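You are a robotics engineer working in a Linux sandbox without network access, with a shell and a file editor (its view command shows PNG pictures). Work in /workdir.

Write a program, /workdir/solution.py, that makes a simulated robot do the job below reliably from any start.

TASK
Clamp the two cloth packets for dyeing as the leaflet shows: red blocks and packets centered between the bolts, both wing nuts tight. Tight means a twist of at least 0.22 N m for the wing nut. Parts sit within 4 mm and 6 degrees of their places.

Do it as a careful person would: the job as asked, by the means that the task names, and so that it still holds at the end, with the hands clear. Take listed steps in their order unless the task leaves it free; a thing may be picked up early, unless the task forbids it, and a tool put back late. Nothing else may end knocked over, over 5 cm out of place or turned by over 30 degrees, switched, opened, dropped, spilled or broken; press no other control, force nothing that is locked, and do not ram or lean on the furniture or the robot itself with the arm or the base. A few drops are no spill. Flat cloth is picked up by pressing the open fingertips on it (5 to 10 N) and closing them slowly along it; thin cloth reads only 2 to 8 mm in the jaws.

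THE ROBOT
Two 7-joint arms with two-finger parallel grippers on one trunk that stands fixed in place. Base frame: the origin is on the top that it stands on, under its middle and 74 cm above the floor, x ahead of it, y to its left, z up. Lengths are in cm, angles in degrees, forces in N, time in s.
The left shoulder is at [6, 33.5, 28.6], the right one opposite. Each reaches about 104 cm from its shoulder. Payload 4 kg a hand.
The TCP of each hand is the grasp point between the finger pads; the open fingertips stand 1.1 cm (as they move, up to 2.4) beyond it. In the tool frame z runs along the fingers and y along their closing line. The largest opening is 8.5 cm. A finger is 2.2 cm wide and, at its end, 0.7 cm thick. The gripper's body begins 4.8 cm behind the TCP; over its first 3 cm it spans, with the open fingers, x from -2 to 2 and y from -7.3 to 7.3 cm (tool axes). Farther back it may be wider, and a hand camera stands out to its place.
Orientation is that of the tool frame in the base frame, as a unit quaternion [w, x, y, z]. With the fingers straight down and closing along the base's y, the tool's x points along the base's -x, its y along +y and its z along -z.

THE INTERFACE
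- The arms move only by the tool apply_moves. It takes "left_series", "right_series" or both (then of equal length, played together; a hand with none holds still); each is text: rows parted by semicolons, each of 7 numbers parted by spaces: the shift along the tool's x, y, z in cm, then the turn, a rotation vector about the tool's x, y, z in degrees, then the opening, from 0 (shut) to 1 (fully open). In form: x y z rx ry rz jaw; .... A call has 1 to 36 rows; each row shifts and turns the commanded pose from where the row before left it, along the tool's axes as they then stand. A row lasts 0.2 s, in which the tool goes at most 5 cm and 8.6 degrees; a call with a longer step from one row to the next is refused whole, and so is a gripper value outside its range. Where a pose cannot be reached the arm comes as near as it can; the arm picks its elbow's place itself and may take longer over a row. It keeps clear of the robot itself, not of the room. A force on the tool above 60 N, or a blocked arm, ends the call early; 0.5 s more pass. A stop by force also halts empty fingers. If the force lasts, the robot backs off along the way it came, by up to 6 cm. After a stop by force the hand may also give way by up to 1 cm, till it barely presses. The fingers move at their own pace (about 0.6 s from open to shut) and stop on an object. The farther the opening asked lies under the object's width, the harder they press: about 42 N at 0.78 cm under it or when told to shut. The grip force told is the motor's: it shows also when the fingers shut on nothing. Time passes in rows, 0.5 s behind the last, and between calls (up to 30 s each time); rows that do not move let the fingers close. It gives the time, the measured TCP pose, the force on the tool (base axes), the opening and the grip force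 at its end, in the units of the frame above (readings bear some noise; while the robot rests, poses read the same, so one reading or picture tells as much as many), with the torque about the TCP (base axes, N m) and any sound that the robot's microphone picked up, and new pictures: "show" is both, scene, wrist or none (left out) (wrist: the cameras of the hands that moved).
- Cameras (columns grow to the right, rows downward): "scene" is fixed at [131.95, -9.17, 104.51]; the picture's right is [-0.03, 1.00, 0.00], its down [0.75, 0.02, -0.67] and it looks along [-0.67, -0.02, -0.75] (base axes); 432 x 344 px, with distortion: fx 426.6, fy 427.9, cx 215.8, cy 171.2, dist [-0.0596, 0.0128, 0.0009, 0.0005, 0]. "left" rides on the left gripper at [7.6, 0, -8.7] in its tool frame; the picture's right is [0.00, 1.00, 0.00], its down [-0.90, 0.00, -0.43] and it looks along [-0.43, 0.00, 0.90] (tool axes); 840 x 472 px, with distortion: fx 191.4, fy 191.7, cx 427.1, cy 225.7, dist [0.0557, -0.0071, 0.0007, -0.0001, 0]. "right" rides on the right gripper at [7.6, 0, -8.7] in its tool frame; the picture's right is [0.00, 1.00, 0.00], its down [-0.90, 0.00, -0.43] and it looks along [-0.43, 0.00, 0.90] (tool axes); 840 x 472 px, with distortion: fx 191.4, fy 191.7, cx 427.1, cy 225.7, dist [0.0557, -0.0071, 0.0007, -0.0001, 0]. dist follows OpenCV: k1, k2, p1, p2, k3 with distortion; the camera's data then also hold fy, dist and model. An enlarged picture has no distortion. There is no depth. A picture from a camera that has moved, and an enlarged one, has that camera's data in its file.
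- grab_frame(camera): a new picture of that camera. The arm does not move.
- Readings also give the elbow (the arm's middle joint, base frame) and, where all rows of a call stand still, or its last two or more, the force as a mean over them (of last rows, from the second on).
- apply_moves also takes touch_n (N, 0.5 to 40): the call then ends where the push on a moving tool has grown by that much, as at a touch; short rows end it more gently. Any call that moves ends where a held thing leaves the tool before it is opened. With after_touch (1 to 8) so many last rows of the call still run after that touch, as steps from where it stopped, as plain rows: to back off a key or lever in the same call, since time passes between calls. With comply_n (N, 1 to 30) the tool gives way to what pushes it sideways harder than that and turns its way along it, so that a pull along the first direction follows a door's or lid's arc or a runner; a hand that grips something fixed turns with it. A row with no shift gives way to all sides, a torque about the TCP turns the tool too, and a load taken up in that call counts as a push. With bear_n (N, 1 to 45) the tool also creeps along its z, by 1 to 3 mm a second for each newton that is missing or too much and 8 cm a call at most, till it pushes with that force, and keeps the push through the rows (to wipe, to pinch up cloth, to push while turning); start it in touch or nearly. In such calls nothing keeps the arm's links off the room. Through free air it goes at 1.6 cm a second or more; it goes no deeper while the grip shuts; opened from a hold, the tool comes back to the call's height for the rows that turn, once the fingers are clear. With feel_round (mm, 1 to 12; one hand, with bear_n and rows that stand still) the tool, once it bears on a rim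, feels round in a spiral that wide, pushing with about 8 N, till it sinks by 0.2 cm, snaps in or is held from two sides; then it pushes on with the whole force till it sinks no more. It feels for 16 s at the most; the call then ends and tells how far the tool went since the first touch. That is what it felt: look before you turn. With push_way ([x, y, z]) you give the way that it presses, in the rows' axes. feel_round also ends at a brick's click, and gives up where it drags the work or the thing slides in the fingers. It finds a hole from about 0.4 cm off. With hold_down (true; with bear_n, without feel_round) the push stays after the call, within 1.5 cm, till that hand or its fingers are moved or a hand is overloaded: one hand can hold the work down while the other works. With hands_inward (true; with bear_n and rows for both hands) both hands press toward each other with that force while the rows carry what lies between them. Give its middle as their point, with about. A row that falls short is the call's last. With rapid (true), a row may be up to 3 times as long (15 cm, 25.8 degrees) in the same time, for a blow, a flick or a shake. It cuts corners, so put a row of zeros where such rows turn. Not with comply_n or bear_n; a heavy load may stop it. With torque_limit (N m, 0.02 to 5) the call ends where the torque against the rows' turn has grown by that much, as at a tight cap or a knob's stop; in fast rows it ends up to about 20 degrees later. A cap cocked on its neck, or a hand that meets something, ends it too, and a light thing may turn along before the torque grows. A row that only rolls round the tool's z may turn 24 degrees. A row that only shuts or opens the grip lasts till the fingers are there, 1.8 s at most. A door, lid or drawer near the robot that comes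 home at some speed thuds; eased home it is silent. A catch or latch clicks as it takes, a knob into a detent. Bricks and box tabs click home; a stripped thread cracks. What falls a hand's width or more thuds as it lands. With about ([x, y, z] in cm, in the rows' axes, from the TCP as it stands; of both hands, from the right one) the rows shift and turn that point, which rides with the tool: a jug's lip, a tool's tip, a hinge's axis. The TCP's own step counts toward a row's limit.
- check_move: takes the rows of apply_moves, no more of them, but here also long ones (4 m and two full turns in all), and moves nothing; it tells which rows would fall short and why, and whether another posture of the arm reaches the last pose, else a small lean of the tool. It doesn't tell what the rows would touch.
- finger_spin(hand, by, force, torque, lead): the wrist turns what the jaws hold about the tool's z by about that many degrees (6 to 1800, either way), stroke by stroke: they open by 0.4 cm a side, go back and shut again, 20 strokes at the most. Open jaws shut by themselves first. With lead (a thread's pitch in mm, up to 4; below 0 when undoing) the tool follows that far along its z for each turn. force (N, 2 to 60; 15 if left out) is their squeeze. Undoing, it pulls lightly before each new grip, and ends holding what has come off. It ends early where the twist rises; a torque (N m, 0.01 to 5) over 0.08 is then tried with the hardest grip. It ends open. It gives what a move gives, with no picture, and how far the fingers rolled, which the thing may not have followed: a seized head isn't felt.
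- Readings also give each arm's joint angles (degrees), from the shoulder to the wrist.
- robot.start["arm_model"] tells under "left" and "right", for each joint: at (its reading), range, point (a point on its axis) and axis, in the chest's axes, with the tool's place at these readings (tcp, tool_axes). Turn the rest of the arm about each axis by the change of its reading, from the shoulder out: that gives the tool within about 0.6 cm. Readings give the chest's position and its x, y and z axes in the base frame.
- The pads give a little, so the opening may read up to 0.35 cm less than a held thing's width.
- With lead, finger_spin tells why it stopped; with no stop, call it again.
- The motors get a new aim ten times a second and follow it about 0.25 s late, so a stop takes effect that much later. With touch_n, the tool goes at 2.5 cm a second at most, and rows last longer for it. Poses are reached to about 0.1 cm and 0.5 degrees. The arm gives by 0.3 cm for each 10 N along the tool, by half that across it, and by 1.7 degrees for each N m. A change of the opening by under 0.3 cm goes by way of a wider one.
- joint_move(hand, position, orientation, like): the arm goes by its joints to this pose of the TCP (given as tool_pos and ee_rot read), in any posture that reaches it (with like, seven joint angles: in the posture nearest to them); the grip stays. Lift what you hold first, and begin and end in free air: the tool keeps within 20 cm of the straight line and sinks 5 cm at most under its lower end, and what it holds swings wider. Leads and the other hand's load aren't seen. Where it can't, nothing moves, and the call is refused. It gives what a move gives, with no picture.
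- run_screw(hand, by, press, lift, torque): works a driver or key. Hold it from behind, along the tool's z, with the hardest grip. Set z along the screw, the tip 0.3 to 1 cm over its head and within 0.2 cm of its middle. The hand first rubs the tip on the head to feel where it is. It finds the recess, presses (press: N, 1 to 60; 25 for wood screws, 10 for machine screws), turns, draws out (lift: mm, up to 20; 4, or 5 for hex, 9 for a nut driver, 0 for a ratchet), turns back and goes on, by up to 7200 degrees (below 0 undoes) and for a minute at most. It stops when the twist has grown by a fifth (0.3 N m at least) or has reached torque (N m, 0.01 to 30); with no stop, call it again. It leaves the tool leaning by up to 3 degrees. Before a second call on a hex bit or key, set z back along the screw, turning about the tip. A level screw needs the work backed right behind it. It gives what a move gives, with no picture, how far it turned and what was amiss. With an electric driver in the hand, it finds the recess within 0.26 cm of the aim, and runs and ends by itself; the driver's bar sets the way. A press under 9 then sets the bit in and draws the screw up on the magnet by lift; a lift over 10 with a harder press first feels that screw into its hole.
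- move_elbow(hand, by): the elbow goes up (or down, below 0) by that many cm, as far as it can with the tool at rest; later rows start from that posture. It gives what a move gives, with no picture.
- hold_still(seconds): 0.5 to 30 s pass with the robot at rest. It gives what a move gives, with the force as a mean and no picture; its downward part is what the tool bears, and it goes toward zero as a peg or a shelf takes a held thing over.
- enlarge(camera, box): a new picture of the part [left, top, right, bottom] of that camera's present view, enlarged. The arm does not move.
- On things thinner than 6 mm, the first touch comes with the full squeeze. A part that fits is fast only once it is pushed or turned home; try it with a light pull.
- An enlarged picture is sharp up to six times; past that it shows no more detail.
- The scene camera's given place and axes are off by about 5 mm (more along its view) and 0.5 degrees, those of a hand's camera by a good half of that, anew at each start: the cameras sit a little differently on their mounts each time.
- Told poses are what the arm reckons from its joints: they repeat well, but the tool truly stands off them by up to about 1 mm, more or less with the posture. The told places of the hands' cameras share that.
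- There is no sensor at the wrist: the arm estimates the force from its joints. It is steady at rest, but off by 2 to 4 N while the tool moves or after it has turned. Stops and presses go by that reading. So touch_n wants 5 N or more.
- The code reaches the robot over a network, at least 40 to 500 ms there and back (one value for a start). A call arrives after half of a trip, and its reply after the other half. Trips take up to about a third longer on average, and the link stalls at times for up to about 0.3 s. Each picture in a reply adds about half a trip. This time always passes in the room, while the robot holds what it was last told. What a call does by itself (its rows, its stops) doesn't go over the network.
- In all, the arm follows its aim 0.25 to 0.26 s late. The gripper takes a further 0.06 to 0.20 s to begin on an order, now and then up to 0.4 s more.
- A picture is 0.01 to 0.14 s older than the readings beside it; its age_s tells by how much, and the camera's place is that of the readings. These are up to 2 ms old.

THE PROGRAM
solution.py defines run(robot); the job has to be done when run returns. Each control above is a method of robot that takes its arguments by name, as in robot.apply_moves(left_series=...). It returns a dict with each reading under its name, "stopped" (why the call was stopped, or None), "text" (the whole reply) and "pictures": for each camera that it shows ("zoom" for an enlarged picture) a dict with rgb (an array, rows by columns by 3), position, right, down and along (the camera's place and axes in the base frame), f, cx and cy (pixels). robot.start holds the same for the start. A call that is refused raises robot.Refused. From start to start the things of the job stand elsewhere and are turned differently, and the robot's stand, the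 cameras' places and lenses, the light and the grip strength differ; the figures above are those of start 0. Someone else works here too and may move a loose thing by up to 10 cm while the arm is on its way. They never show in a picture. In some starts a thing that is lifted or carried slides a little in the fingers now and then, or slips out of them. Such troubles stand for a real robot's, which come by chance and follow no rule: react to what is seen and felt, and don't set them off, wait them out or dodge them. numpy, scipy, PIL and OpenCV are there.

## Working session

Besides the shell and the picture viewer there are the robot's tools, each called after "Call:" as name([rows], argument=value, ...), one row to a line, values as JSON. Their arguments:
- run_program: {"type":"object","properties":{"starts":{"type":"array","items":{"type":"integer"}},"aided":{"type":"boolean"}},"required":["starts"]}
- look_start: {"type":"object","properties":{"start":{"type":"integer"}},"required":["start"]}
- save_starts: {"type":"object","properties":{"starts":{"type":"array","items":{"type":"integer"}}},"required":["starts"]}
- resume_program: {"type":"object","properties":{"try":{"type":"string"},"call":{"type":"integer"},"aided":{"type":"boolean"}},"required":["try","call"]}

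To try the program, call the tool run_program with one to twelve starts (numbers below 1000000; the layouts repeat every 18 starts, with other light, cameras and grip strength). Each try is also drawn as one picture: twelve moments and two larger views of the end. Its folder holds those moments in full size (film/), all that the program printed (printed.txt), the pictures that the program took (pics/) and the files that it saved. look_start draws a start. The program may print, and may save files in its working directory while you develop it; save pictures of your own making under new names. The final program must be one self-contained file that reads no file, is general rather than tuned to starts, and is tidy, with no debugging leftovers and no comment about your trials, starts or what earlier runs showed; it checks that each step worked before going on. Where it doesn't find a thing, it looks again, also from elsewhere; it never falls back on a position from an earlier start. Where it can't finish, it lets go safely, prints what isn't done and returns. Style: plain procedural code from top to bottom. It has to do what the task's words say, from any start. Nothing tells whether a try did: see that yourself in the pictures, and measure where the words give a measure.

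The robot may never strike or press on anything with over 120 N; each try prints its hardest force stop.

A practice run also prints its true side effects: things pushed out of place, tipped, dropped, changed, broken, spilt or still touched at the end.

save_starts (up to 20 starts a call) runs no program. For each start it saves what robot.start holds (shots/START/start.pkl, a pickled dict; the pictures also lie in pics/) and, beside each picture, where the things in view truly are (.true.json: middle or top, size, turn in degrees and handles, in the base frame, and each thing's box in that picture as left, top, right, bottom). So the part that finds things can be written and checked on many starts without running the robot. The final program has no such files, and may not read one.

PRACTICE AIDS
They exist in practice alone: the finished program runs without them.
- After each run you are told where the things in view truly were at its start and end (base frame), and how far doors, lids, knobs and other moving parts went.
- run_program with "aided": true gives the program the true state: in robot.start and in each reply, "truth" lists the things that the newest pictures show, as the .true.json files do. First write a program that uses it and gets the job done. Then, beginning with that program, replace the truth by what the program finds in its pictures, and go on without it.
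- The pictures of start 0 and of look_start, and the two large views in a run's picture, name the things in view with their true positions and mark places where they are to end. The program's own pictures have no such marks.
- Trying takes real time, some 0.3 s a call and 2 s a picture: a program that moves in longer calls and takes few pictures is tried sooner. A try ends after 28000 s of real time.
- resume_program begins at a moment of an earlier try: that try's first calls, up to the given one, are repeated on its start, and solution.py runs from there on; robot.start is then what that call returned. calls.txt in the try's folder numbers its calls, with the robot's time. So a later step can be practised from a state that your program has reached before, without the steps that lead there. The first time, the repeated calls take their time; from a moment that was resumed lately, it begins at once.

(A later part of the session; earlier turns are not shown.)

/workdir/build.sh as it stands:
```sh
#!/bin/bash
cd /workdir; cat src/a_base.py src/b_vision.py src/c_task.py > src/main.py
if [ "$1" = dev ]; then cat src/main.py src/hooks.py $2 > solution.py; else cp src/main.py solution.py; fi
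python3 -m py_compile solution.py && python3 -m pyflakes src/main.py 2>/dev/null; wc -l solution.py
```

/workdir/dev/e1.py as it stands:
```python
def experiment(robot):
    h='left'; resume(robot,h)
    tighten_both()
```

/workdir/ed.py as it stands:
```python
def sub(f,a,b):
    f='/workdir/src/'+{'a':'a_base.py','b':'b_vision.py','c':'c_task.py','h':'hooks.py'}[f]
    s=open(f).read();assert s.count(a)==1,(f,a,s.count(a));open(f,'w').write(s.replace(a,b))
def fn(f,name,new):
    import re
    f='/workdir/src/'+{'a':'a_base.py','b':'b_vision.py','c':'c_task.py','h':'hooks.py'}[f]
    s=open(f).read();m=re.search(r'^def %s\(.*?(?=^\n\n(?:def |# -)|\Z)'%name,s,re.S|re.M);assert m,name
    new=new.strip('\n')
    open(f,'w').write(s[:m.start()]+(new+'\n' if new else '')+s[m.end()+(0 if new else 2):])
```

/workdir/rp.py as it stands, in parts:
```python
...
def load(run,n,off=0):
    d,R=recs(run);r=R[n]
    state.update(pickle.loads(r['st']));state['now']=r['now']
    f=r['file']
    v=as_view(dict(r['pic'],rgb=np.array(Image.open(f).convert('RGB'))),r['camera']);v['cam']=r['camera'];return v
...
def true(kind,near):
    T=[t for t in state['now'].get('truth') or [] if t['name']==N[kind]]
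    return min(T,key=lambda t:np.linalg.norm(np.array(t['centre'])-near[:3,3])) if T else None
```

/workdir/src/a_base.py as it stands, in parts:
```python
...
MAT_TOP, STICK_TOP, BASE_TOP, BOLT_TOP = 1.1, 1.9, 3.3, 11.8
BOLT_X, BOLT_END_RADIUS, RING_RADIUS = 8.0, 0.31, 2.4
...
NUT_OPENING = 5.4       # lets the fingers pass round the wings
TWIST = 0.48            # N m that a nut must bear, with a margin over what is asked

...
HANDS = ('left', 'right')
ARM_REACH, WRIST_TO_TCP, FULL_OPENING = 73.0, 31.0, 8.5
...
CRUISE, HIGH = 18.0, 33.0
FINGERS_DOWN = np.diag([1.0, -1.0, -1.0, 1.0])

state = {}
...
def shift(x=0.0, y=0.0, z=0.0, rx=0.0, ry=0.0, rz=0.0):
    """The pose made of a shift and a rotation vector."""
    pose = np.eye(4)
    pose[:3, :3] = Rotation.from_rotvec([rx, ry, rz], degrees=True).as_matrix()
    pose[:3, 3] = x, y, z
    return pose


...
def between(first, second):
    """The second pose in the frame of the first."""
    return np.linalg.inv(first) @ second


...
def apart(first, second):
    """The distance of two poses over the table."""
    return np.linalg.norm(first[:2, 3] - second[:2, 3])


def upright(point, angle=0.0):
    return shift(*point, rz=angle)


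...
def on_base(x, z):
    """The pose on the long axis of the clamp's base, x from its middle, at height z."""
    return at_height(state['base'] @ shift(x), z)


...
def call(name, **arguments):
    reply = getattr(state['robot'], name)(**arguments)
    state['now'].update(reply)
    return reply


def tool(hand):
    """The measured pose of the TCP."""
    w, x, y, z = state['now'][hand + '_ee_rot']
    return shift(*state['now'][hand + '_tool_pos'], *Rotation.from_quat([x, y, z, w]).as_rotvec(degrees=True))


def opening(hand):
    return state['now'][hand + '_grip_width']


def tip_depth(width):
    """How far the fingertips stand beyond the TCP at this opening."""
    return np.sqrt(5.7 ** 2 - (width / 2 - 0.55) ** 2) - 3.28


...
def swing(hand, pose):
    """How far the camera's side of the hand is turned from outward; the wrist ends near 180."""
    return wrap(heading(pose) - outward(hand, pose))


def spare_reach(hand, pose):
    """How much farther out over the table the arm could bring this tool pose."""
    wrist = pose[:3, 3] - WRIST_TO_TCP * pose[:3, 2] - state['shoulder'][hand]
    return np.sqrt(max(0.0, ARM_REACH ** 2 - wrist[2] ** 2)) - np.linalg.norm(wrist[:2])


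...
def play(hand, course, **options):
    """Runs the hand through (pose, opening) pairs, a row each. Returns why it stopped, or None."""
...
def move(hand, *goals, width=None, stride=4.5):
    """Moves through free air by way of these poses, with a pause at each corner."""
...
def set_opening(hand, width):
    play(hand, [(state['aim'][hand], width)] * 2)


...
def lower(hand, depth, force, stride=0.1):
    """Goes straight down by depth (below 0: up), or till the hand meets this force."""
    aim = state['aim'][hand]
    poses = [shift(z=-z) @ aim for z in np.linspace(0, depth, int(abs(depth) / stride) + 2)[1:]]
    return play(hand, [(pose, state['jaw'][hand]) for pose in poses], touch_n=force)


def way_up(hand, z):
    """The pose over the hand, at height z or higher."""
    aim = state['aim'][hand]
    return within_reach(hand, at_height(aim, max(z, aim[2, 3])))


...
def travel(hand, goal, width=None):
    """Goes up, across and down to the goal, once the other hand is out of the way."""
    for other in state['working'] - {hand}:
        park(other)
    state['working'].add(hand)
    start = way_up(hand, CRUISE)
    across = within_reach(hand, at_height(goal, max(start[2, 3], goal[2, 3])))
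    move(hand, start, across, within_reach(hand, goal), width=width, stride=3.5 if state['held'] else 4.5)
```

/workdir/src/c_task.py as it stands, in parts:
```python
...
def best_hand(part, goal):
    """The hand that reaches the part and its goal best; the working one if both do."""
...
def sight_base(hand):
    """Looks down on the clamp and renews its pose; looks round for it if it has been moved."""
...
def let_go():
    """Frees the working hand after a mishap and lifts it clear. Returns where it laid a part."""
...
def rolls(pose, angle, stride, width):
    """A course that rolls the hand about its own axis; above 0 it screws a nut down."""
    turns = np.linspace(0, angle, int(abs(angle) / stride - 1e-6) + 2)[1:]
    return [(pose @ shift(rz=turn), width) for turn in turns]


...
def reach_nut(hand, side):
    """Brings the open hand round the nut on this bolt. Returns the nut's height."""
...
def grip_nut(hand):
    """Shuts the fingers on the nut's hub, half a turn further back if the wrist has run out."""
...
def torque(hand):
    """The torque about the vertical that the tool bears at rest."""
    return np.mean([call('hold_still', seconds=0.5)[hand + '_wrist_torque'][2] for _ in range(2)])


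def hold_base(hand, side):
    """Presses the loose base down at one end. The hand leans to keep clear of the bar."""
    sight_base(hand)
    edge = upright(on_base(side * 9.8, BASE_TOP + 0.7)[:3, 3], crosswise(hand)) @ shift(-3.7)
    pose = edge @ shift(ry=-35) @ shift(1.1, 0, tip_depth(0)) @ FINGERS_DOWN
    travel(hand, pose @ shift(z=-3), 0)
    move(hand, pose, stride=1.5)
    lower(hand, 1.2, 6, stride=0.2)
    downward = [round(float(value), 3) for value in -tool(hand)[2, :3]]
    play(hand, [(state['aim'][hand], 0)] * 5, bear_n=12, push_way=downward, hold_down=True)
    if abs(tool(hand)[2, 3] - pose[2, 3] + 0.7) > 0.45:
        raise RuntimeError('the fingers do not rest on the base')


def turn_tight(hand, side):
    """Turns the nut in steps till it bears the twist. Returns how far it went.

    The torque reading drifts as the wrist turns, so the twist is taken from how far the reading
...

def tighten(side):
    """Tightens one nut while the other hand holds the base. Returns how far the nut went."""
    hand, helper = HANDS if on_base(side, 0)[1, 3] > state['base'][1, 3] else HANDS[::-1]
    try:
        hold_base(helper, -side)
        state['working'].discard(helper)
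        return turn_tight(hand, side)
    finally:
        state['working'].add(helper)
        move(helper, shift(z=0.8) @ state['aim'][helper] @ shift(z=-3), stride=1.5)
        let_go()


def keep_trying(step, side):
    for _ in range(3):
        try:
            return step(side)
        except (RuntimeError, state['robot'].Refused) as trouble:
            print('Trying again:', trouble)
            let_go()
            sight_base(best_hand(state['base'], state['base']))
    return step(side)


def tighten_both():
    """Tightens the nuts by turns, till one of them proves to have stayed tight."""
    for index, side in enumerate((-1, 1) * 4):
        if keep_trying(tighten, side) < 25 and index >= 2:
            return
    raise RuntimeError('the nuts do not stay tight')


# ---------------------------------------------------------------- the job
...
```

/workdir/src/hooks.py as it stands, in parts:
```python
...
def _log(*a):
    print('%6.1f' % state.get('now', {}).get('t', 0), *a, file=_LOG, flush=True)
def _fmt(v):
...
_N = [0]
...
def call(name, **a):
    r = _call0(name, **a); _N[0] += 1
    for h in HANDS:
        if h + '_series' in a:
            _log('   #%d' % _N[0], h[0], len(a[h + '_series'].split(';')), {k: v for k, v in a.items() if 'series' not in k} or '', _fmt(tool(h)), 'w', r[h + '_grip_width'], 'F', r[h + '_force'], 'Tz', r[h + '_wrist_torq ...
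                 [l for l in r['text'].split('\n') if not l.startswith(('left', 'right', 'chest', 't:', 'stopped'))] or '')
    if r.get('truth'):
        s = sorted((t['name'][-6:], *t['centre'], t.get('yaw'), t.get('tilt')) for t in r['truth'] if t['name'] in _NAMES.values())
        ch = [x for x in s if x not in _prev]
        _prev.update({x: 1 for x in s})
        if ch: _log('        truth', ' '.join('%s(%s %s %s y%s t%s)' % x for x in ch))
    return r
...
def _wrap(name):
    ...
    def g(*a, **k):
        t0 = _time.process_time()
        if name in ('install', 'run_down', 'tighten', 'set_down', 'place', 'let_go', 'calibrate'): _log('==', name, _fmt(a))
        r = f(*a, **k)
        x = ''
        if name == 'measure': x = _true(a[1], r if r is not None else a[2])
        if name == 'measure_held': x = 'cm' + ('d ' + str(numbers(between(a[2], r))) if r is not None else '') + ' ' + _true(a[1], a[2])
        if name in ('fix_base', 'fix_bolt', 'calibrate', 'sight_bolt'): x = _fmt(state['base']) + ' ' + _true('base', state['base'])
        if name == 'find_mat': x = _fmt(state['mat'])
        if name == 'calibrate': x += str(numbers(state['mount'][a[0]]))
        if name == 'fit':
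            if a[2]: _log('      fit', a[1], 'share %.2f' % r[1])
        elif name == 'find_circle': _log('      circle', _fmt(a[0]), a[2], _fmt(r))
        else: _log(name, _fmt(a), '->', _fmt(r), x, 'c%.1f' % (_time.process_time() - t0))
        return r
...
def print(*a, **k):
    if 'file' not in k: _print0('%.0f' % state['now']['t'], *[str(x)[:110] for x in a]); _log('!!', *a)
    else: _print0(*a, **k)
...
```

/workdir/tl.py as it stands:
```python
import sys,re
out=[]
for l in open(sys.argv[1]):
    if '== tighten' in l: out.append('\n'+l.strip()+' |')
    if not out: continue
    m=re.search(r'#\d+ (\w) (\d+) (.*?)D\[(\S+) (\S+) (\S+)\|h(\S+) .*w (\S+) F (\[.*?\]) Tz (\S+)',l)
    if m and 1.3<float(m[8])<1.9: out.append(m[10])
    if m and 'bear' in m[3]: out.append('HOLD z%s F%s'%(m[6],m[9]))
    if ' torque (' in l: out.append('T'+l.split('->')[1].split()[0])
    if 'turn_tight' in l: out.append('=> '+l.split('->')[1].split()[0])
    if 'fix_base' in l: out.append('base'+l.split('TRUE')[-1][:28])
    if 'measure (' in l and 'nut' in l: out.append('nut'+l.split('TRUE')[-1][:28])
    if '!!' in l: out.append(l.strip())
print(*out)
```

View /workdir/runs/023_start3/film.png

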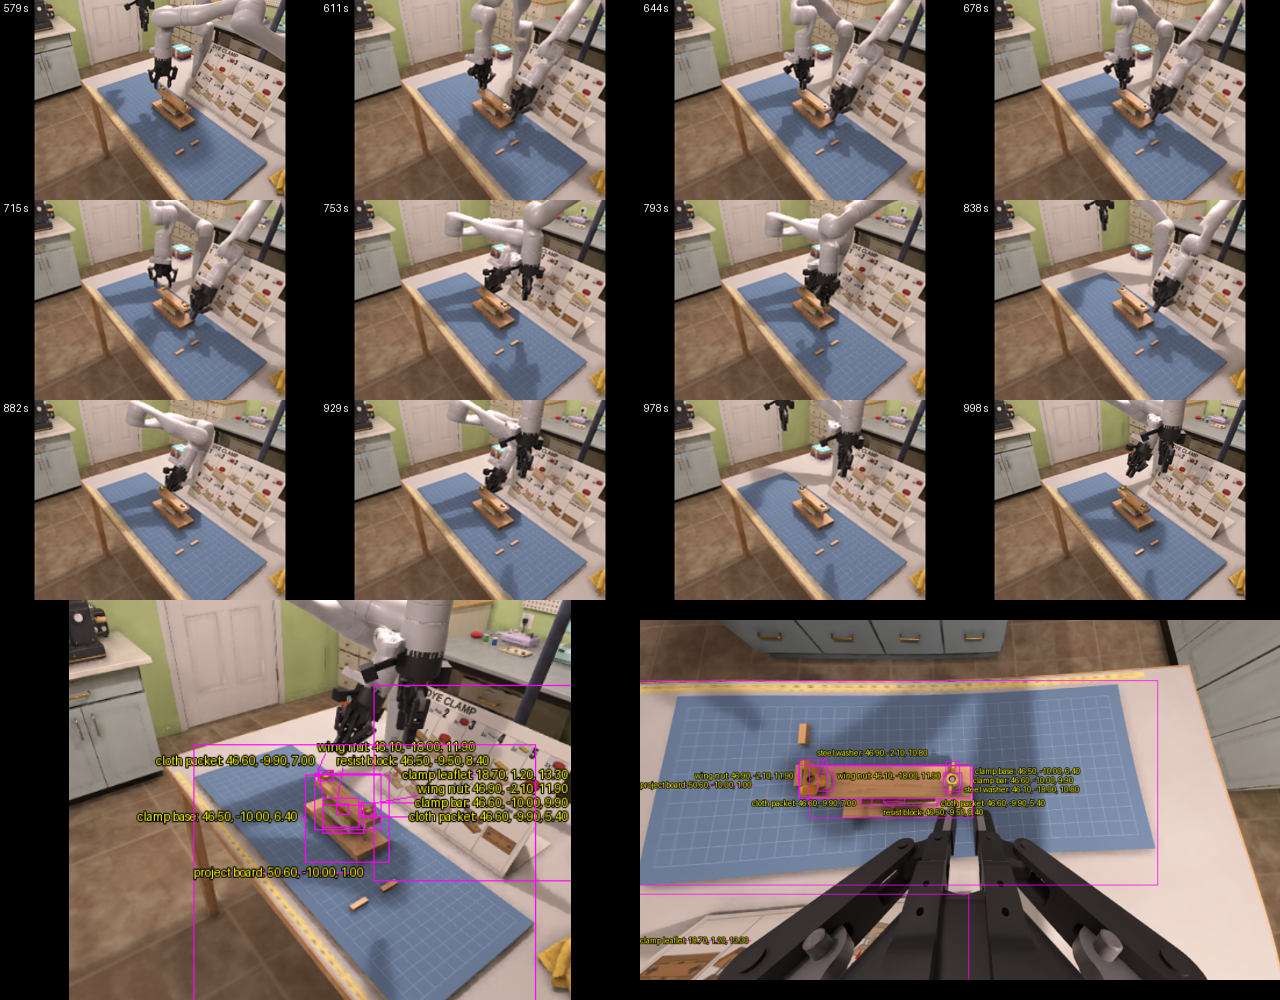

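```bash
cd /workdir && python3 - <<'E'
import json,glob,numpy as np
for s in range(18):
    T={}
    for f in glob.glob(f'shots/{s}/**/*.true.json',recursive=True)+glob.glob(f'shots/{s}/*.true.json'):
        d=json.load(open(f)); d=d if isinstance(d,list) else d.get('things',d)
        for t in d:
            if t['name'] in('clamp base','clamp leaflet','project board'): T[t['name']]=t
    b=T['clamp base'];c=np.array(b['centre'][:2]);a=np.radians(b['yaw']);u=np.array([np.cos(a),np.sin(a)]);u*=np.sign(u[1])
    L,R=np.array([6,33.5]),np.array([6,-33.5])
    print(s,c,b['yaw'],'+y nut',(c+8*u).round(0),'L%.0f R%.0f'%tuple(np.linalg.norm(c+8*u-x) for x in(L,R)),' -y nut',(c-8*u).round(0),'L%.0f R%.0f'%tuple(np.linalg.norm(c-8*u-x) for x in(L,R)), T.get('clamp leaflet',{}).get('centre'))
E
```

```text
0 [43.5 -1.1] 45.0 +y nut [49.  5.] L52 R58  -y nut [38. -7.] L51 R42 [24.6, 17.9, 13.3]
1 [47.   2.5] 45.0 +y nut [53.  8.] L53 R63  -y nut [41. -3.] L51 R47 [22.8, 17.7, 13.3]
2 [51.5 -5. ] 90.0 +y nut [52.  3.] L55 R58  -y nut [ 52. -13.] L65 R50 [24.5, -14.1, 13.3]
3 [ 46.5 -10. ] 90.0 +y nut [46. -2.] L54 R51  -y nut [ 46. -18.] L66 R43 [18.7, 1.2, 13.3]
4 [51.5 -5. ] 90.0 +y nut [52.  3.] L55 R58  -y nut [ 52. -13.] L65 R50 [23.2, 1.5, 13.3]
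5 [ 54.1 -16.6] 135.0 +y nut [ 48. -11.] L61 R48  -y nut [ 60. -22.] L77 R55 [41.3, -41.6, 13.3]
6 [47.   2.5] 45.0 +y nut [53.  8.] L53 R63  -y nut [41. -3.] L51 R47 [26.9, 22.6, 13.3]
7 [51.5 -5. ] 90.0 +y nut [52.  3.] L55 R58  -y nut [ 52. -13.] L65 R50 [22.9, 1.5, 13.3]
8 [51.5 -5. ] 90.0 +y nut [52.  3.] L55 R58  -y nut [ 52. -13.] L65 R50 [23.3, -2.9, 13.3]
9 [47.   2.5] 45.0 +y nut [53.  8.] L53 R63  -y nut [41. -3.] L51 R47 [24.1, 14.6, 13.3]
10 [51.5 -5. ] 90.0 +y nut [52.  3.] L55 R58  -y nut [ 52. -13.] L65 R50 [25.3, 1.8, 13.3]
11 [46.5  0. ] 90.0 +y nut [46.  8.] L48 R58  -y nut [46. -8.] L58 R48 [17.4, -5.1, 13.3]
12 [47.   2.5] 45.0 +y nut [53.  8.] L53 R63  -y nut [41. -3.] L51 R47 [27.3, 22.2, 13.3]
13 [47.   2.5] 45.0 +y nut [53.  8.] L53 R63  -y nut [41. -3.] L51 R47 [27.7, 19.1, 13.3]
14 [47.   2.5] 45.0 +y nut [53.  8.] L53 R63  -y nut [41. -3.] L51 R47 [27.3, 21.5, 13.3]
15 [47.   2.5] 45.0 +y nut [53.  8.] L53 R63  -y nut [41. -3.] L51 R47 [27.6, 23.1, 13.3]
16 [ 54.1 -16.6] 135.0 +y nut [ 48. -11.] L61 R48  -y nut [ 60. -22.] L77 R55 [41.3, -43.0, 13.3]
17 [43.5 -1.1] 45.0 +y nut [49.  5.] L52 R58  -y nut [38. -7.] L51 R42 [31.2, 23.1, 13.3]
```

```bash
cd /workdir && python3 - <<'E'
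import pickle,glob,numpy as np
np.set_printoptions(precision=0,suppress=True,linewidth=200)
for f in sorted(glob.glob('runs/01[4-7]*/rec.pkl')+glob.glob('runs/021*/rec.pkl')):
    R=pickle.load(open(f,'rb'))
    for h in('left','right'):
        J=np.array([r['now'][h+'_joint angles'] for r in R])
        print(f[5:16],h[0],J.min(0),J.max(0))
E
```

```text
016_start11 l [ -42.    6.  -46.   82.   -0.   62. -107.] [ 34.  37.  -0.  96.  29.  78. 143.]
016_start11 r [-20.   6. -38.  19. -10.  31. -97.] [ 54.  57.  26. 120.  24. 104. 139.]
017_start0/ l [-43.   6. -52.  89.  -0.  61. -67.] [ 31.  40.  -0.  96.  33.  78. 139.]
017_start0/ r [ -46.   -7.  -74.   20.  -25.   20. -153.] [ 70.  67.  39. 140.  30.  98. 146.]
017_start4/ l [-14.   6. -19.  50.  -6.  55. -97.] [ 48.  57.  21.  96.  13.  81. 138.]
017_start4/ r [ -44.    7.  -71.   22.   -0.   44. -101.] [ 47.  70.   2. 111.  41.  96. 137.]
017_start5/ l [-12.   6. -28.  17.  -1.  78.   2.] [ 40.  68.  13.  96.  26.  97. 142.]
017_start5/ r [-57.   9. -83.  19.   6.  47. -94.] [ 39.  73. -10. 105.  50.  92. 134.]
017_start9/ l [-54.   6. -61.  19.   2.  61. -95.] [ 24.  75. -13.  96.  41.  95. 151.]
017_start9/ r [ -26.   -1.  -45.   64.  -14.   25. -143.] [ 57.  48.  37. 134.  21.  83. 141.]
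021_start1/ l [ -43.    6.  -51.   20.  -46.   54. -127.] [ 82.  75.  70. 102.  34.  88. 152.]
021_start1/ r [ -20.   -1.  -37.   64.  -13.   24. -141.] [ 57.  50.  42. 135.  16.  83. 144.]
021_start2/ l [ -32.    6.  -36.   41.  -53.   50. -120.] [ 69.  64.  64. 101.  27.  91. 138.]
021_start2/ r [-31.   6. -48.  18.  -6.  38. -95.] [ 44.  69.  16. 112.  30.  96. 146.]
021_start3/ l [ -20.    6.  -44.   38.  -10.   52. -123.] [ 58.  60.  12.  96.  37.  85. 139.]
021_start3/ r [ -56.    5.  -86.   42.  -27.   29. -103.] [ 71.  70.  50. 122.  49.  89. 140.]
021_start6/ l [ -40.    6.  -50.   18.  -36.   54. -128.] [ 77.  76.  52. 102.  32.  90. 139.]
021_start6/ r [ -32.    1.  -54.   63.   -2.   24. -146.] [ 48.  56.  23. 133.  26.  84. 142.]
```

```bash
cd /workdir && cat ed.py && cat > /tmp/e.py <<'E'
import sys; sys.path.insert(0,'/workdir')
from ed import *
fn('a','park','''def wound_up(hand, limit):
    """Whether the shoulder and the upper arm have turned far against each other."""
    joints = state['now'][hand + '_joint angles']
    return max(abs(joints[0]), abs(joints[2])) > limit


def park(hand):
    """Takes the hand up and out to its own side, high enough to pass over the leaflet."""
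    x, y, _ = state['shoulder'][hand]
    rest = upright([x + 43, y + np.sign(y) * 12, HIGH], np.sign(y) * 15) @ FINGERS_DOWN
    move(hand, way_up(hand, CRUISE), way_up(hand, HIGH), rest)
    if wound_up(hand, 60):
        turn = np.roll(Rotation.from_matrix(rest[:3, :3]).as_quat(), 1)
        call('joint_move', hand=hand, position=rest[:3, 3].tolist(), orientation=turn.tolist(), like=EASY_POSTURE)
        state['aim'][hand] = tool(hand)
    state['working'].discard(hand)
''')
sub('a','''    state['working'].add(hand)
    start = way_up''','''    if wound_up(hand, 120) and not state['held']:
        park(hand)
    state['working'].add(hand)
    start = way_up''')
sub('a','''FINGERS_DOWN = np''','''EASY_POSTURE = [0, 25, 0, 85, 0, 70, 0]
FINGERS_DOWN = np''')
sub('a','TWIST = 0.48 ','TWIST = 0.42 ')
fn('c','hold_base','''def hold_base(hand, side):
    """Presses the loose base down at one end. The hand leans away from the bar and from the other arm."""
    sight_base(hand)
    end, nut = on_base(side * 9.8, BASE_TOP + 0.7), on_base(-side * BOLT_X, 0)
    end = end @ shift(rz=90 if between(state['mat'], end)[1, 1] < 0 else -90)
    far, near = (end @ shift(way * 3.8) @ shift(ry=lean) @ shift(-way * 1.1, 0, tip_depth(0)) @ FINGERS_DOWN
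                 for way, lean in ((1, 20), (-1, -35)))
    shoulder = upright(state['shoulder'][hand])
    pose = far if apart(end, shoulder) < apart(nut, shoulder) and spare_reach(hand, far) > 2 else near
    travel(hand, pose @ shift(z=-3), 0)
    move(hand, pose, stride=1.5)
    lower(hand, 1.2, 6, stride=0.2)
    downward = [round(float(value), 3) for value in -tool(hand)[2, :3]]
    play(hand, [(state['aim'][hand], 0)] * 5, bear_n=12, push_way=downward, hold_down=True)
    if abs(tool(hand)[2, 3] - pose[2, 3] + 0.7) > 0.45:
        raise RuntimeError('the fingers do not rest on the base')
''')
fn('c','turn_tight','''def turn_nut(hand, side, tight):
    """Turns the nut in steps till it is tight, or else only snug. Returns how far the hand rolled.

    The hub of a snug nut begins to pry the fingers apart. The torque reading drifts as the wrist
    turns, so the twist is taken from how far the reading falls when the fingers open.
    """
    reach_nut(hand, side)
    turned, narrowest = 0, FULL_OPENING
    while turned < 1260:
        grip_nut(hand)
        lowest, step, rise = state['now'][hand + '_wrist_torque'][2], 5, 0
        narrowest = min(narrowest, opening(hand))
        while rise < TWIST + 0.08 and swing(hand, state['aim'][hand]) > (-90 if step > 5 else -120):
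            course = rolls(state['aim'][hand], step, 8, 0)
            if play(hand, course + course[-1:] * 2):
                raise RuntimeError('a nut does not turn')
            reading = state['now'][hand + '_wrist_torque'][2]
            turned, lowest, narrowest = turned + step, min(lowest, reading), min(narrowest, opening(hand))
            rise, snug = reading - lowest, opening(hand) > narrowest + 0.02
            if snug and not tight:
                set_opening(hand, NUT_OPENING)
                return turned
            step = 5 if snug else 10
        held = torque(hand)
        set_opening(hand, NUT_OPENING)
        if held - torque(hand) > TWIST:
            return turned
    raise RuntimeError('a nut does not come tight')
''')
fn('c','tighten','''def tighten(side, tight):
    """Turns one nut while the other hand holds the base. Returns how far the hand rolled."""
    hand, helper = HANDS if on_base(side, 0)[1, 3] > state['base'][1, 3] else HANDS[::-1]
    try:
        hold_base(helper, -side)
        state['working'].discard(helper)
        return turn_nut(hand, side, tight)
    finally:
        state['working'].add(helper)
        move(helper, shift(z=0.8) @ state['aim'][helper] @ shift(z=-3), stride=1.5)
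        let_go()
''')
fn('c','keep_trying','''def keep_trying(step, *arguments):
    for _ in range(3):
        try:
            return step(*arguments)
        except (RuntimeError, state['robot'].Refused) as trouble:
            print('Trying again:', trouble)
            let_go()
            sight_base(best_hand(state['base'], state['base']))
    return step(*arguments)
''')
fn('c','tighten_both','''def tighten_both():
    """Tightens the nuts by turns, so that the bar stays level, till one proves to have stayed tight."""
    keep_trying(tighten, -1, False)
    for index, side in enumerate((1, -1) * 4):
        if keep_trying(tighten, side, True) < 35 and index:
            return
    raise RuntimeError('the nuts do not stay tight')
''')
sub('h','turn_tight','turn_nut')
sub('h',"'calibrate'): _log","'calibrate', 'park'): _log")
sub('h',"'J7', r[h + '_joint angles'][6]","'J', ' '.join('%.0f' % j for j in r[h + '_joint angles'])")
sub('h',"    if r.get('truth'):","    if name == 'joint_move': _log('   #%d JOINT' % _N[0], a['hand'], _fmt(tool(a['hand'])), r[a['hand'] + '_joint angles'], r['stopped'])\n    if r.get('truth'):")
E
python3 /tmp/e.py; sed -i 's/turn_tight/turn_nut/' tl.py; for s in 1 2 3 6; do grep -n '== tighten\|== run_down' runs/021_start$s/log.txt | head -4; grep -B3 -m1 '== tighten' runs/021_start$s/log.txt | cut -c1-150; done
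```

```text
def sub(f,a,b):
    f='/workdir/src/'+{'a':'a_base.py','b':'b_vision.py','c':'c_task.py','h':'hooks.py'}[f]
    s=open(f).read();assert s.count(a)==1,(f,a,s.count(a));open(f,'w').write(s.replace(a,b))
def fn(f,name,new):
    import re
    f='/workdir/src/'+{'a':'a_base.py','b':'b_vision.py','c':'c_task.py','h':'hooks.py'}[f]
    s=open(f).read();m=re.search(r'^def %s\(.*?(?=^\n\n(?:def |# -)|\Z)'%name,s,re.S|re.M);assert m,name
    new=new.strip('\n')
    open(f,'w').write(s[:m.start()]+(new+'\n' if new else '')+s[m.end()+(0 if new else 2):])
484: 364.5 == run_down (1)
599: 501.7 == run_down (-1)
658: 587.6 == tighten (-1)
709: 617.1 == tighten (-1)
 587.6    #296 l 8 {'touch_n': 8} D[41.17 -3.10 13.78|h-69.7 t0.1] w 5.38 F [-0.8, -0.8, -0.2] Tz -0.03 J7 22.3  
 587.6 reach_nut (-1) -> (left 11.00)  c0.3
 587.6 run_down (-1) -> None  c0.7
 587.6 == tighten (-1)
409: 329.5 == run_down (1)
572: 507.1 == run_down (-1)
623: 603.3 == tighten (-1)
660: 630.9 == tighten (-1)
 603.3    #275 l 9 {'touch_n': 8} D[51.77 -13.14 13.74|h10.2 t0.1] w 5.37 F [0.3, 0.0, 0.7] Tz 0.12 J7 -40.0  
 603.3 reach_nut (-1) -> (left 11.02)  c0.2
 603.3 run_down (-1) -> None  c0.7
 603.3 == tighten (-1)
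408: 319.2 == run_down (1)
547: 486.9 == run_down (-1)
603: 579.3 == tighten (-1)
629: 598.2 == tighten (-1)
 579.3    #278 l 8 {'touch_n': 8} D[46.36 -17.87 13.78|h-108.8 t0.2] w 5.36 F [-1.0, 1.3, 0.0] Tz 0.17 J7 40.1  
 579.3 reach_nut (-1) -> (left 10.99)  c0.2
 579.3 run_down (-1) -> None  c0.7
 579.3 == tighten (-1)
420: 324.9 == run_down (1)
545: 473.1 == run_down (-1)
617: 572.4 == tighten (-1)
653: 592.6 == tighten (-1)
 572.4    #275 l 1  D[41.58 -3.17 13.80|h8.1 t0.3] w 5.34 F [0.3, -1.4, -1.5] Tz 0.2 J7 -31.3  
 572.4 reach_nut (-1) -> (left 11.00)  c0.3
 572.4 run_down (-1) -> None  c0.7
 572.4 == tighten (-1)
```

```bash
cd /workdir && python3 mkexp.py 021_start3 279 dev/e1.py
```

```text
(no output)
```

Call:
resume_program(try="021_start3", call=279, aided=true)

```text
start 3: the program ran to its end; ended at 842 s after 172 calls; force stops 0; side effects: none; picture: runs/024_start3/film.png
truly, at the start (base frame, cm): resist block middle [59.2, -27.2, 1.8], turned 105.0 degrees; cloth packet middle [41.5, -33.0, 1.9], turned 93.0 degrees; cloth packet middle [50.0, -33.0, 1.9], turned 86.0 degrees; resist block middle [59.0, -37.5, 1.8], turned 90.0 degrees; clamp bar middle [58.4, -4.8, 1.9], turned -80.0 degrees; steel washer middle [58.5, 10.0, 2.0], turned 90.0 degrees; steel washer middle [50.5, 10.0, 2.0], turned 90.0 degrees; wing nut middle [58.8, 16.3, 2.2], turned -139.0 degrees; wing nut middle [50.5, 18.0, 2.2], turned 130.0 degrees; clamp leaflet middle [18.7, 1.2, 13.3], turned 89.0 degrees; clamp base middle [46.5, -10.0, 6.4], turned 90.0 degrees; project board middle [50.5, -10.0, 1.0], turned 90.0 degrees
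truly, at the end (base frame, cm): resist block middle [46.5, -9.7, 8.4], turned -165.0 degrees; cloth packet middle [46.6, -9.8, 5.4], turned -91.0 degrees; cloth packet middle [46.6, -9.8, 7.0], turned 89.0 degrees; clamp bar middle [46.6, -9.8, 9.9], turned -91.0 degrees; steel washer middle [46.4, -17.8, 10.8], turned 109.0 degrees; steel washer middle [46.6, -1.8, 10.8], turned 127.0 degrees; wing nut middle [46.4, -17.8, 11.9], turned -168.0 degrees; wing nut middle [46.7, -1.8, 11.9], turned 83.0 degrees; clamp base middle [46.5, -9.8, 6.4], turned 89.0 degrees; project board middle [50.6, -10.0, 1.0], turned 90.0 degrees; clamp leaflet middle [18.7, 1.2, 13.3], turned 89.0 degrees
```

```bash
cd /workdir; python3 tl.py runs/024_start3/log.txt; grep 'JOINT\|!!' runs/024_start3/log.txt; python3 nl.py runs/024_start3/log.txt 0 2000 | grep -v 'w5\.\|w0.0' | cut -c1-110
```

```text
583.4 == tighten (-1 False) | base [46.4, -9.8, 6.4] y90.0 t0  HOLD z5.89 F[-2.5, 2.4, 12.7] nut [46.4, -17.8, 12.0] y-87.0  0.02 0.01 0.02 0.01 0.01 -0.03 -0.07 0.06 -0.01 -0.04 0.07 -0.06 -0.12 -0.06 0.06 0.08 T0.04 T-0.17 -0.15 -0.08 -0.04 -0.04 -0.1 0.04 -0.05 -0.06 -0.05 -0.08 0.14 0.03 0.04 0.11 0.03 0.02 -0.06 -0.03 0.07 0.01 T0.01 T0.11 -0.06 0.06 -0.12 -0.09 -0.11 -0.16 -0.05 0.03 0.02 0.08 0.1 -0.01 0.05 => 445 -0.22 -0.12 
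703.5 == tighten (1 True) | 0.03 base [46.4, -9.9, 6.4] y90.0 t0  HOLD z5.81 F[-1.4, -1.4, 11.4] -0.04 nut [46.4, -1.9, 11.9] y-120.0  -0.16 -0.01 0.0 0.01 0.1 0.08 0.1 0.11 0.26 0.15 0.2 0.28 0.26 0.34 T0.14 T-0.12 0.07 0.27 0.33 0.29 0.37 0.39 0.58 T0.26 T-0.13 0.3 0.54 0.57 0.46 0.67 0.45 T0.34 T-0.41 => 175 0.02 -0.17 
793.6 == tighten (-1 True) | -0.01 base [46.5, -9.8, 6.4] y89.0 t0  HOLD z5.90 F[-3.4, 2.5, 12.2] -0.08 nut [46.4, -17.8, 11.9] y-167.0 -0.08 0.17 0.7 T0.56 T-0.02 => 10 0.01 0.04
 801.0    #423 JOINT right D[48.59 -45.41 33.01|h-15.1 t0.1] [-12.3, 18.3, 5.8, 80.0, -1.8, 81.8, 3.1] None
583 == tighten (-1 False) | 
605 r z13.93 h71.0 w1.44 Fz-0.9 T0.02 | 
607 r z13.93 h65.9 w1.44 Fz-1.5 T0.01 | -124 -92 b90 -90t0 46.3,-9.8
608 r z13.92 h56.1 w1.44 Fz-2.0 T0.02 | -124 -101 b90 -90t0 46.3,-9.8
610 r z13.92 h45.9 w1.44 Fz-1.5 T0.01 | -124 -112 b90 -90t0 46.3,-9.8
611 r z13.91 h35.7 w1.44 Fz0.3 T0.01 | -124 -122 b90 -90t0 46.3,-9.8
613 r z13.93 h25.9 w1.44 Fz-0.4 T-0.03 | -124 -132 b90 -90t0 46.3,-9.8
614 r z13.93 h16.0 w1.44 Fz-0.9 T-0.07 | -124 -142 b90 -90t0 46.3,-9.8
616 r z13.92 h5.8 w1.44 Fz0.2 T0.06 | -124 -152 b90 -90t0 46.3,-9.8
617 r z13.92 h-4.2 w1.44 Fz-0.1 T-0.01 | -124 -162 b90 -90t0 46.3,-9.8
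619 r z13.92 h-14.3 w1.44 Fz-0.3 T-0.04 | -124 -172 b90 -90t0 46.3,-9.8
620 r z13.92 h-24.0 w1.44 Fz-1.7 T0.07 | -124 178 b90 -90t0 46.3,-9.8
622 r z13.91 h-34.1 w1.44 Fz-1.2 T-0.06 | -124 168 b90 -90t0 46.3,-9.8
623 r z13.91 h-44.0 w1.44 Fz-2.3 T-0.12 | -124 158 b90 -90t0 46.3,-9.8
625 r z13.89 h-54.1 w1.44 Fz-1.1 T-0.06 | -124 148 b90 -90t0 46.3,-9.8
626 r z13.88 h-64.1 w1.44 Fz-2.4 T0.06 | -124 138 b90 -90t0 46.3,-9.8
628 r z13.88 h-74.2 w1.44 Fz-2.6 T0.08 | -124 128 b90 -90t0 46.3,-9.8
630 torque (right) -> 0.04  c0.0 | 
634 torque (right) -> -0.17  c0.0 | 
638 r z13.89 h105.8 w1.44 Fz-3.0 T-0.15 | 
640 r z13.88 h100.7 w1.44 Fz-3.0 T-0.08 | -124 123 b90 -90t0 46.3,-9.8
641 r z13.88 h90.9 w1.44 Fz-4.1 T-0.04 | -124 113 b90 -90t0 46.3,-9.8
643 r z13.88 h80.9 w1.44 Fz-2.7 T-0.04 | -124 103 b90 -90t0 46.3,-9.8
644 r z13.87 h70.9 w1.44 Fz-2.9 T-0.1 | -124 93 b90 -90t0 46.3,-9.8
646 r z13.87 h61.1 w1.44 Fz-2.7 T0.04 | -124 84 b90 -90t0 46.3,-9.8
647 r z13.87 h51.1 w1.44 Fz-1.8 T-0.05 | -124 74 b90 -90t0 46.3,-9.8
649 r z13.86 h40.7 w1.44 Fz-3.1 T-0.06 | -124 63 b90 -90t0 46.3,-9.8
650 r z13.86 h31.2 w1.44 Fz-2.8 T-0.05 | -124 54 b90 -90t0 46.3,-9.8
652 r z13.86 h21.1 w1.44 Fz-1.4 T-0.08 | -124 44 b90 -90t0 46.4,-9.8
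653 r z13.86 h10.8 w1.44 Fz-2.1 T0.14 | -124 33 b90 -90t0 46.4,-9.8
655 r z13.86 h1.0 w1.44 Fz-2.3 T0.03 | -124 23 b90 -90t0 46.4,-9.8
656 r z13.86 h-9.1 w1.44 Fz-1.4 T0.04 | -124 13 b90 -90t0 46.4,-9.8
658 r z13.84 h-19.3 w1.44 Fz-1.8 T0.11 | -124 3 b90 -90t0 46.4,-9.8
659 r z13.84 h-29.2 w1.44 Fz-1.4 T0.03 | -124 -7 b90 -90t0 46.4,-9.8
661 r z13.83 h-39.3 w1.44 Fz-2.4 T0.02 | -124 -17 b90 -90t0 46.4,-9.8
662 r z13.81 h-49.0 w1.44 Fz-1.7 T-0.06 | -124 -26 b90 -90t0 46.4,-9.8
664 r z13.82 h-59.3 w1.44 Fz0.5 T-0.03 | -124 -37 b90 -90t0 46.4,-9.8
666 r z13.82 h-69.1 w1.44 Fz-1.7 T0.07 | -124 -47 b90 -90t0 46.4,-9.8
667 r z13.81 h-79.1 w1.44 Fz-1.1 T0.01 | -124 -57 b90 -90t0 46.4,-9.8
669 torque (right) -> 0.01  c0.0 | 
674 torque (right) -> 0.11  c0.0 | 
678 r z13.91 h101.1 w1.44 Fz-2.4 T-0.06 | -124 -57 b90 -90t0 46.4,-9.8
680 r z13.91 h95.8 w1.44 Fz-1.6 T0.06 | -124 -62 b90 -90t0 46.4,-9.8
681 r z13.91 h85.8 w1.44 Fz-2.3 T-0.12 | -124 -72 b90 -90t0 46.4,-9.8
683 r z13.90 h75.8 w1.44 Fz-1.8 T-0.09 | -124 -82 b90 -90t0 46.4,-9.8
684 r z13.90 h65.7 w1.44 Fz-0.8 T-0.11 | -124 -92 b90 -90t0 46.4,-9.8
686 r z13.89 h55.9 w1.44 Fz-0.8 T-0.16 | -124 -102 b90 -90t0 46.4,-9.8
687 r z13.89 h46.2 w1.44 Fz-2.1 T-0.05 | -124 -112 b90 -90t0 46.4,-9.8
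689 r z13.89 h36.1 w1.44 Fz-1.9 T0.03 | -124 -122 b90 -90t0 46.4,-9.8
690 r z13.87 h25.9 w1.44 Fz-0.4 T0.02 | -124 -132 b90 -90t0 46.4,-9.8
692 r z13.87 h16.1 w1.44 Fz-1.1 T0.08 | -124 -141 b90 -90t0 46.4,-9.8
693 r z13.87 h6.2 w1.44 Fz-0.2 T0.1 | -124 -150 b90 -90t0 46.4,-9.8
695 r z13.86 h-4.0 w1.44 Fz-0.5 T-0.01 | -123 -160 b90 -90t0 46.4,-9.8
696 r z13.86 h-13.8 w1.47 Fz-0.1 T0.05 | -122 -169 b90 -90t0 46.4,-9.8
700 l z8.77 h0.6 w1.47 Fz-1.4 T-0.22 | 
704 == tighten (1 True) | 
726 l z13.77 h37.8 w1.44 Fz0.8 T-0.16 | 
728 l z13.77 h33.1 w1.44 Fz1.9 T-0.01 | 
729 l z13.77 h23.1 w1.44 Fz1.3 T0.0 | -133 -166 b90 -90t0 46.4,-9.8
731 l z13.77 h13.0 w1.44 Fz-0.3 T0.01 | -143 -166 b90 -90t0 46.4,-9.8
732 l z13.76 h3.1 w1.44 Fz0.7 T0.1 | -152 -166 b90 -90t0 46.4,-9.8
734 l z13.76 h-6.8 w1.44 Fz0.5 T0.08 | -162 -166 b90 -90t0 46.4,-9.8
735 l z13.76 h-16.7 w1.47 Fz1.2 T0.1 | -172 -166 b90 -90t0 46.4,-9.8
737 l z13.76 h-21.7 w1.47 Fz0.6 T0.11 | -177 -166 b90 -90t0 46.4,-9.8
738 l z13.76 h-26.5 w1.47 Fz0.7 T0.26 | 179 -166 b90 -90t0 46.4,-9.8
739 l z13.75 h-31.7 w1.47 Fz0.4 T0.15 | 174 -166 b90 -90t0 46.4,-9.8
740 l z13.75 h-36.4 w1.47 Fz0.7 T0.2 | 169 -166 b90 -90t0 46.4,-9.8
742 l z13.75 h-41.3 w1.47 Fz0.5 T0.28 | 165 -166 b90 -90t0 46.4,-9.8
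743 l z13.75 h-46.2 w1.52 Fz0.2 T0.26 | 160 -166 b90 -90t0 46.4,-9.8
744 l z13.75 h-51.4 w1.52 Fz-0.6 T0.34 | 155 -166 b90 -90t0 46.4,-9.8
747 torque (left) -> 0.14  c0.0 | 
751 torque (left) -> -0.12  c0.0 | 
752 l z13.76 h-51.8 w1.52 Fz-0.1 T0.07 | 154 -166 b90 -90t0 46.4,-9.8
753 l z13.76 h-56.1 w1.52 Fz-0.7 T0.27 | 151 -166 b90 -90t0 46.4,-9.8
755 l z13.76 h-61.0 w1.52 Fz0.3 T0.33 | 146 -166 b90 -90t0 46.4,-9.8
756 l z13.76 h-65.9 w1.57 Fz0.1 T0.29 | 141 -166 b90 -90t0 46.4,-9.8
757 l z13.74 h-70.9 w1.57 Fz-0.9 T0.37 | 137 -166 b90 -90t0 46.5,-9.8
759 l z13.74 h-76.0 w1.57 Fz1.2 T0.39 | 132 -166 b89 -90t0 46.5,-9.8
760 l z13.74 h-80.9 w1.6 Fz0.0 T0.58 | 127 -167 b89 -91t0 46.5,-9.8
762 torque (left) -> 0.26  c0.0 | 
766 torque (left) -> -0.13  c0.0 | 
768 l z13.77 h-81.2 w1.6 Fz0.6 T0.3 | 127 -167 b90 -91t0 46.5,-9.8
769 l z13.77 h-85.7 w1.63 Fz-0.8 T0.54 | 123 -167 b90 -91t0 46.5,-9.8
770 l z13.77 h-90.6 w1.68 Fz0.1 T0.57 | 119 -167 b90 -91t0 46.5,-9.8
772 l z13.77 h-95.5 w1.73 Fz1.0 T0.46 | 115 -167 b90 -91t0 46.5,-9.8
773 l z13.77 h-100.5 w1.84 Fz1.0 T0.67 | 112 -167 b90 -91t0 46.5,-9.8
774 l z13.75 h-105.6 w1.89 Fz0.5 T0.45 | 108 -167 b90 -91t0 46.5,-9.7
776 l z13.75 h-110.4 w1.92 Fz1.9 T0.64 | 104 -167 b90 -91t0 46.5,-9.7
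777 l z13.75 h-115.1 w1.95 Fz-0.5 T0.53 | 100 -167 b90 -91t0 46.5,-9.7
778 l z13.75 h-120.2 w2.08 Fz0.2 T0.66 | 96 -167 b90 -91t0 46.5,-9.7
780 l z13.74 h-125.2 w2.11 Fz-0.6 T0.64 | 92 -167 b90 -91t0 46.5,-9.7
781 l z13.74 h-129.9 w2.16 Fz0.7 T0.71 | 88 -167 b90 -91t0 46.5,-9.7
782 l z13.74 h-135.2 w2.24 Fz2.0 T0.85 | 84 -167 b90 -91t0 46.5,-9.7
784 torque (left) -> 0.34  c0.0 | 
789 torque (left) -> -0.41  c0.0 | 
792 r z8.85 h-0.0 w1.47 Fz1.6 T0.02 | 
794 == tighten (-1 True) | 
827 r z13.80 h-9.1 w1.44 Fz0.7 T-0.08 | 
828 r z13.80 h-13.2 w1.52 Fz1.0 T0.17 | 
830 r z13.80 h-17.4 w1.68 Fz3.4 T0.7 | 83 -167 b90 -91t0 46.5,-9.7
832 torque (right) -> 0.56  c0.0 | 
837 torque (right) -> -0.02  c0.0 | 
840 l z8.83 h-1.0 w1.47 Fz-1.6 T0.01 | 
```

View /workdir/runs/024_start3/film.png

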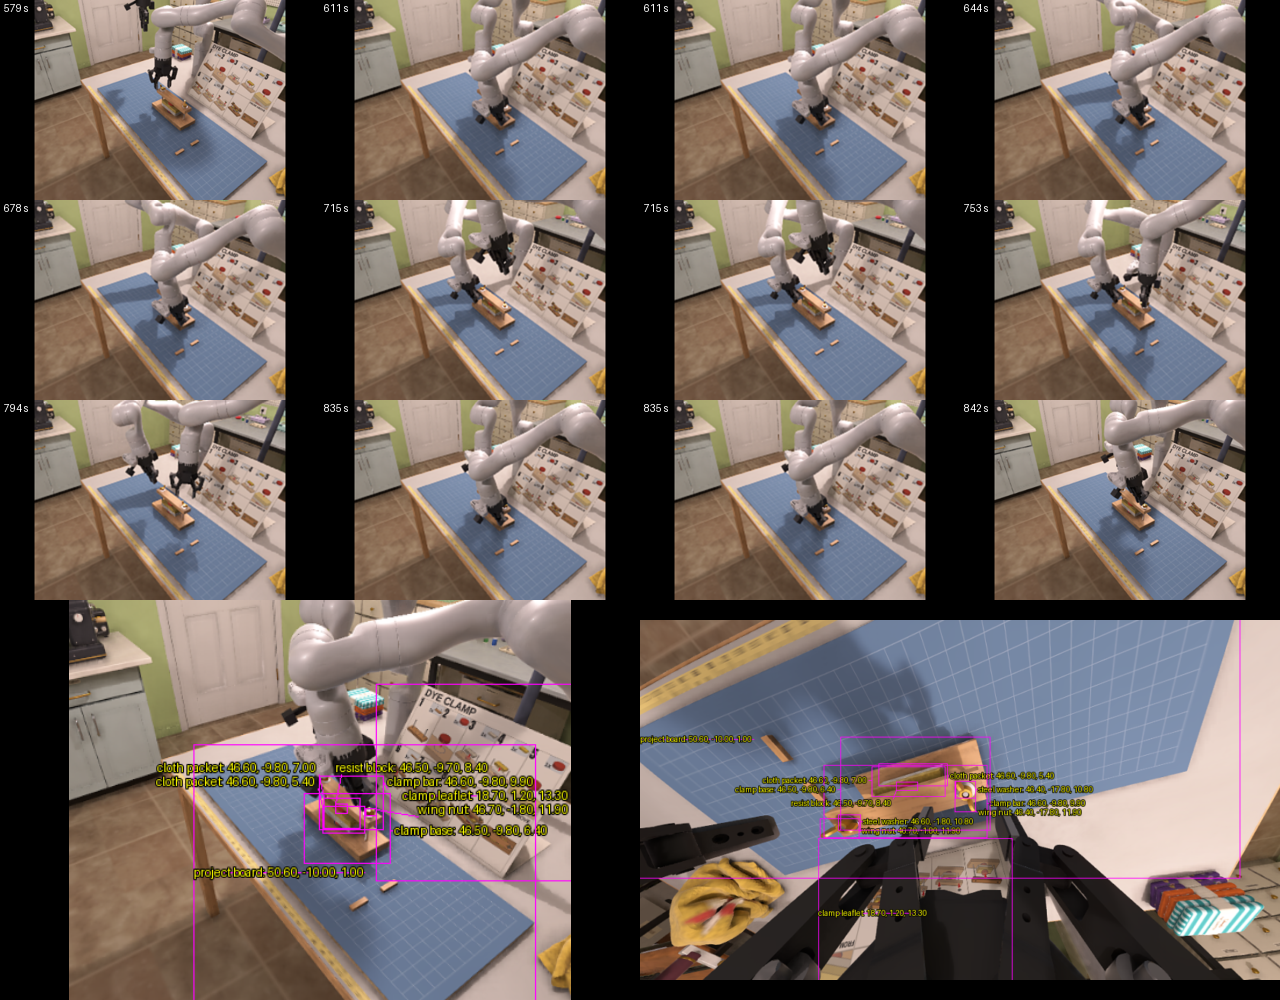

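```bash
cd /workdir && cat > /tmp/e.py <<'E'
import sys; sys.path.insert(0,'/workdir')
from ed import *
fn('c','turn_nut','''def turn_nut(hand, side):
    """Turns the nut in steps. Returns whether it is tight; one that came a long way is left snug.

    The hub of a snug nut begins to pry the fingers apart. The torque reading drifts as the wrist
    turns, so the twist is taken from how far the reading falls when the fingers open.
    """
    reach_nut(hand, side)
    turned, narrowest = 0, FULL_OPENING
    while turned < 1260:
        grip_nut(hand)
        narrowest, snug_steps = min(narrowest, opening(hand)), 0
        while 0 < snug_steps < 4 or (not snug_steps and swing(hand, state['aim'][hand]) > -90):
            step = 5 if snug_steps or not turned else 10
            course = rolls(state['aim'][hand], step, 8, 0)
            if play(hand, course + course[-1:] * 2):
                raise RuntimeError('a nut does not turn')
            turned += step
            pried = opening(hand) - narrowest
            snug_steps += pried > 0.02
            if pried > 0.2 or (snug_steps and turned > 180):
                break
        if snug_steps:
            held = torque(hand)
            set_opening(hand, NUT_OPENING)
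            tight = held - torque(hand) > TWIST
            if tight or turned > 180:
                return tight
    raise RuntimeError('a nut does not come tight')
''')
sub('c','''def tighten(side, tight):
    """Turns one nut while the other hand holds the base. Returns how far the hand rolled."""''','''def tighten(side):
    """Turns one nut while the other hand holds the base. Returns whether it is tight."""''')
sub('c','turn_nut(hand, side, tight)','turn_nut(hand, side)')
fn('c','keep_trying','''def keep_trying(step, side):
    for _ in range(3):
        try:
            return step(side)
        except (RuntimeError, state['robot'].Refused) as trouble:
            print('Trying again:', trouble)
            let_go()
            sight_base(best_hand(state['base'], state['base']))
    return step(side)
''')
fn('c','tighten_both','''def tighten_both():
    """Turns the nuts in turn, so that the bar stays level, till one after the other proves tight."""
    keep_trying(tighten, -1)
    other_tight = False
    for side in (1, -1) * 5:
        tight = keep_trying(tighten, side)
        if tight and other_tight:
            return
        other_tight = tight
    raise RuntimeError('the nuts do not stay tight')
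''')
E
python3 /tmp/e.py; ./build.sh dev
```

```text
1282 solution.py
```

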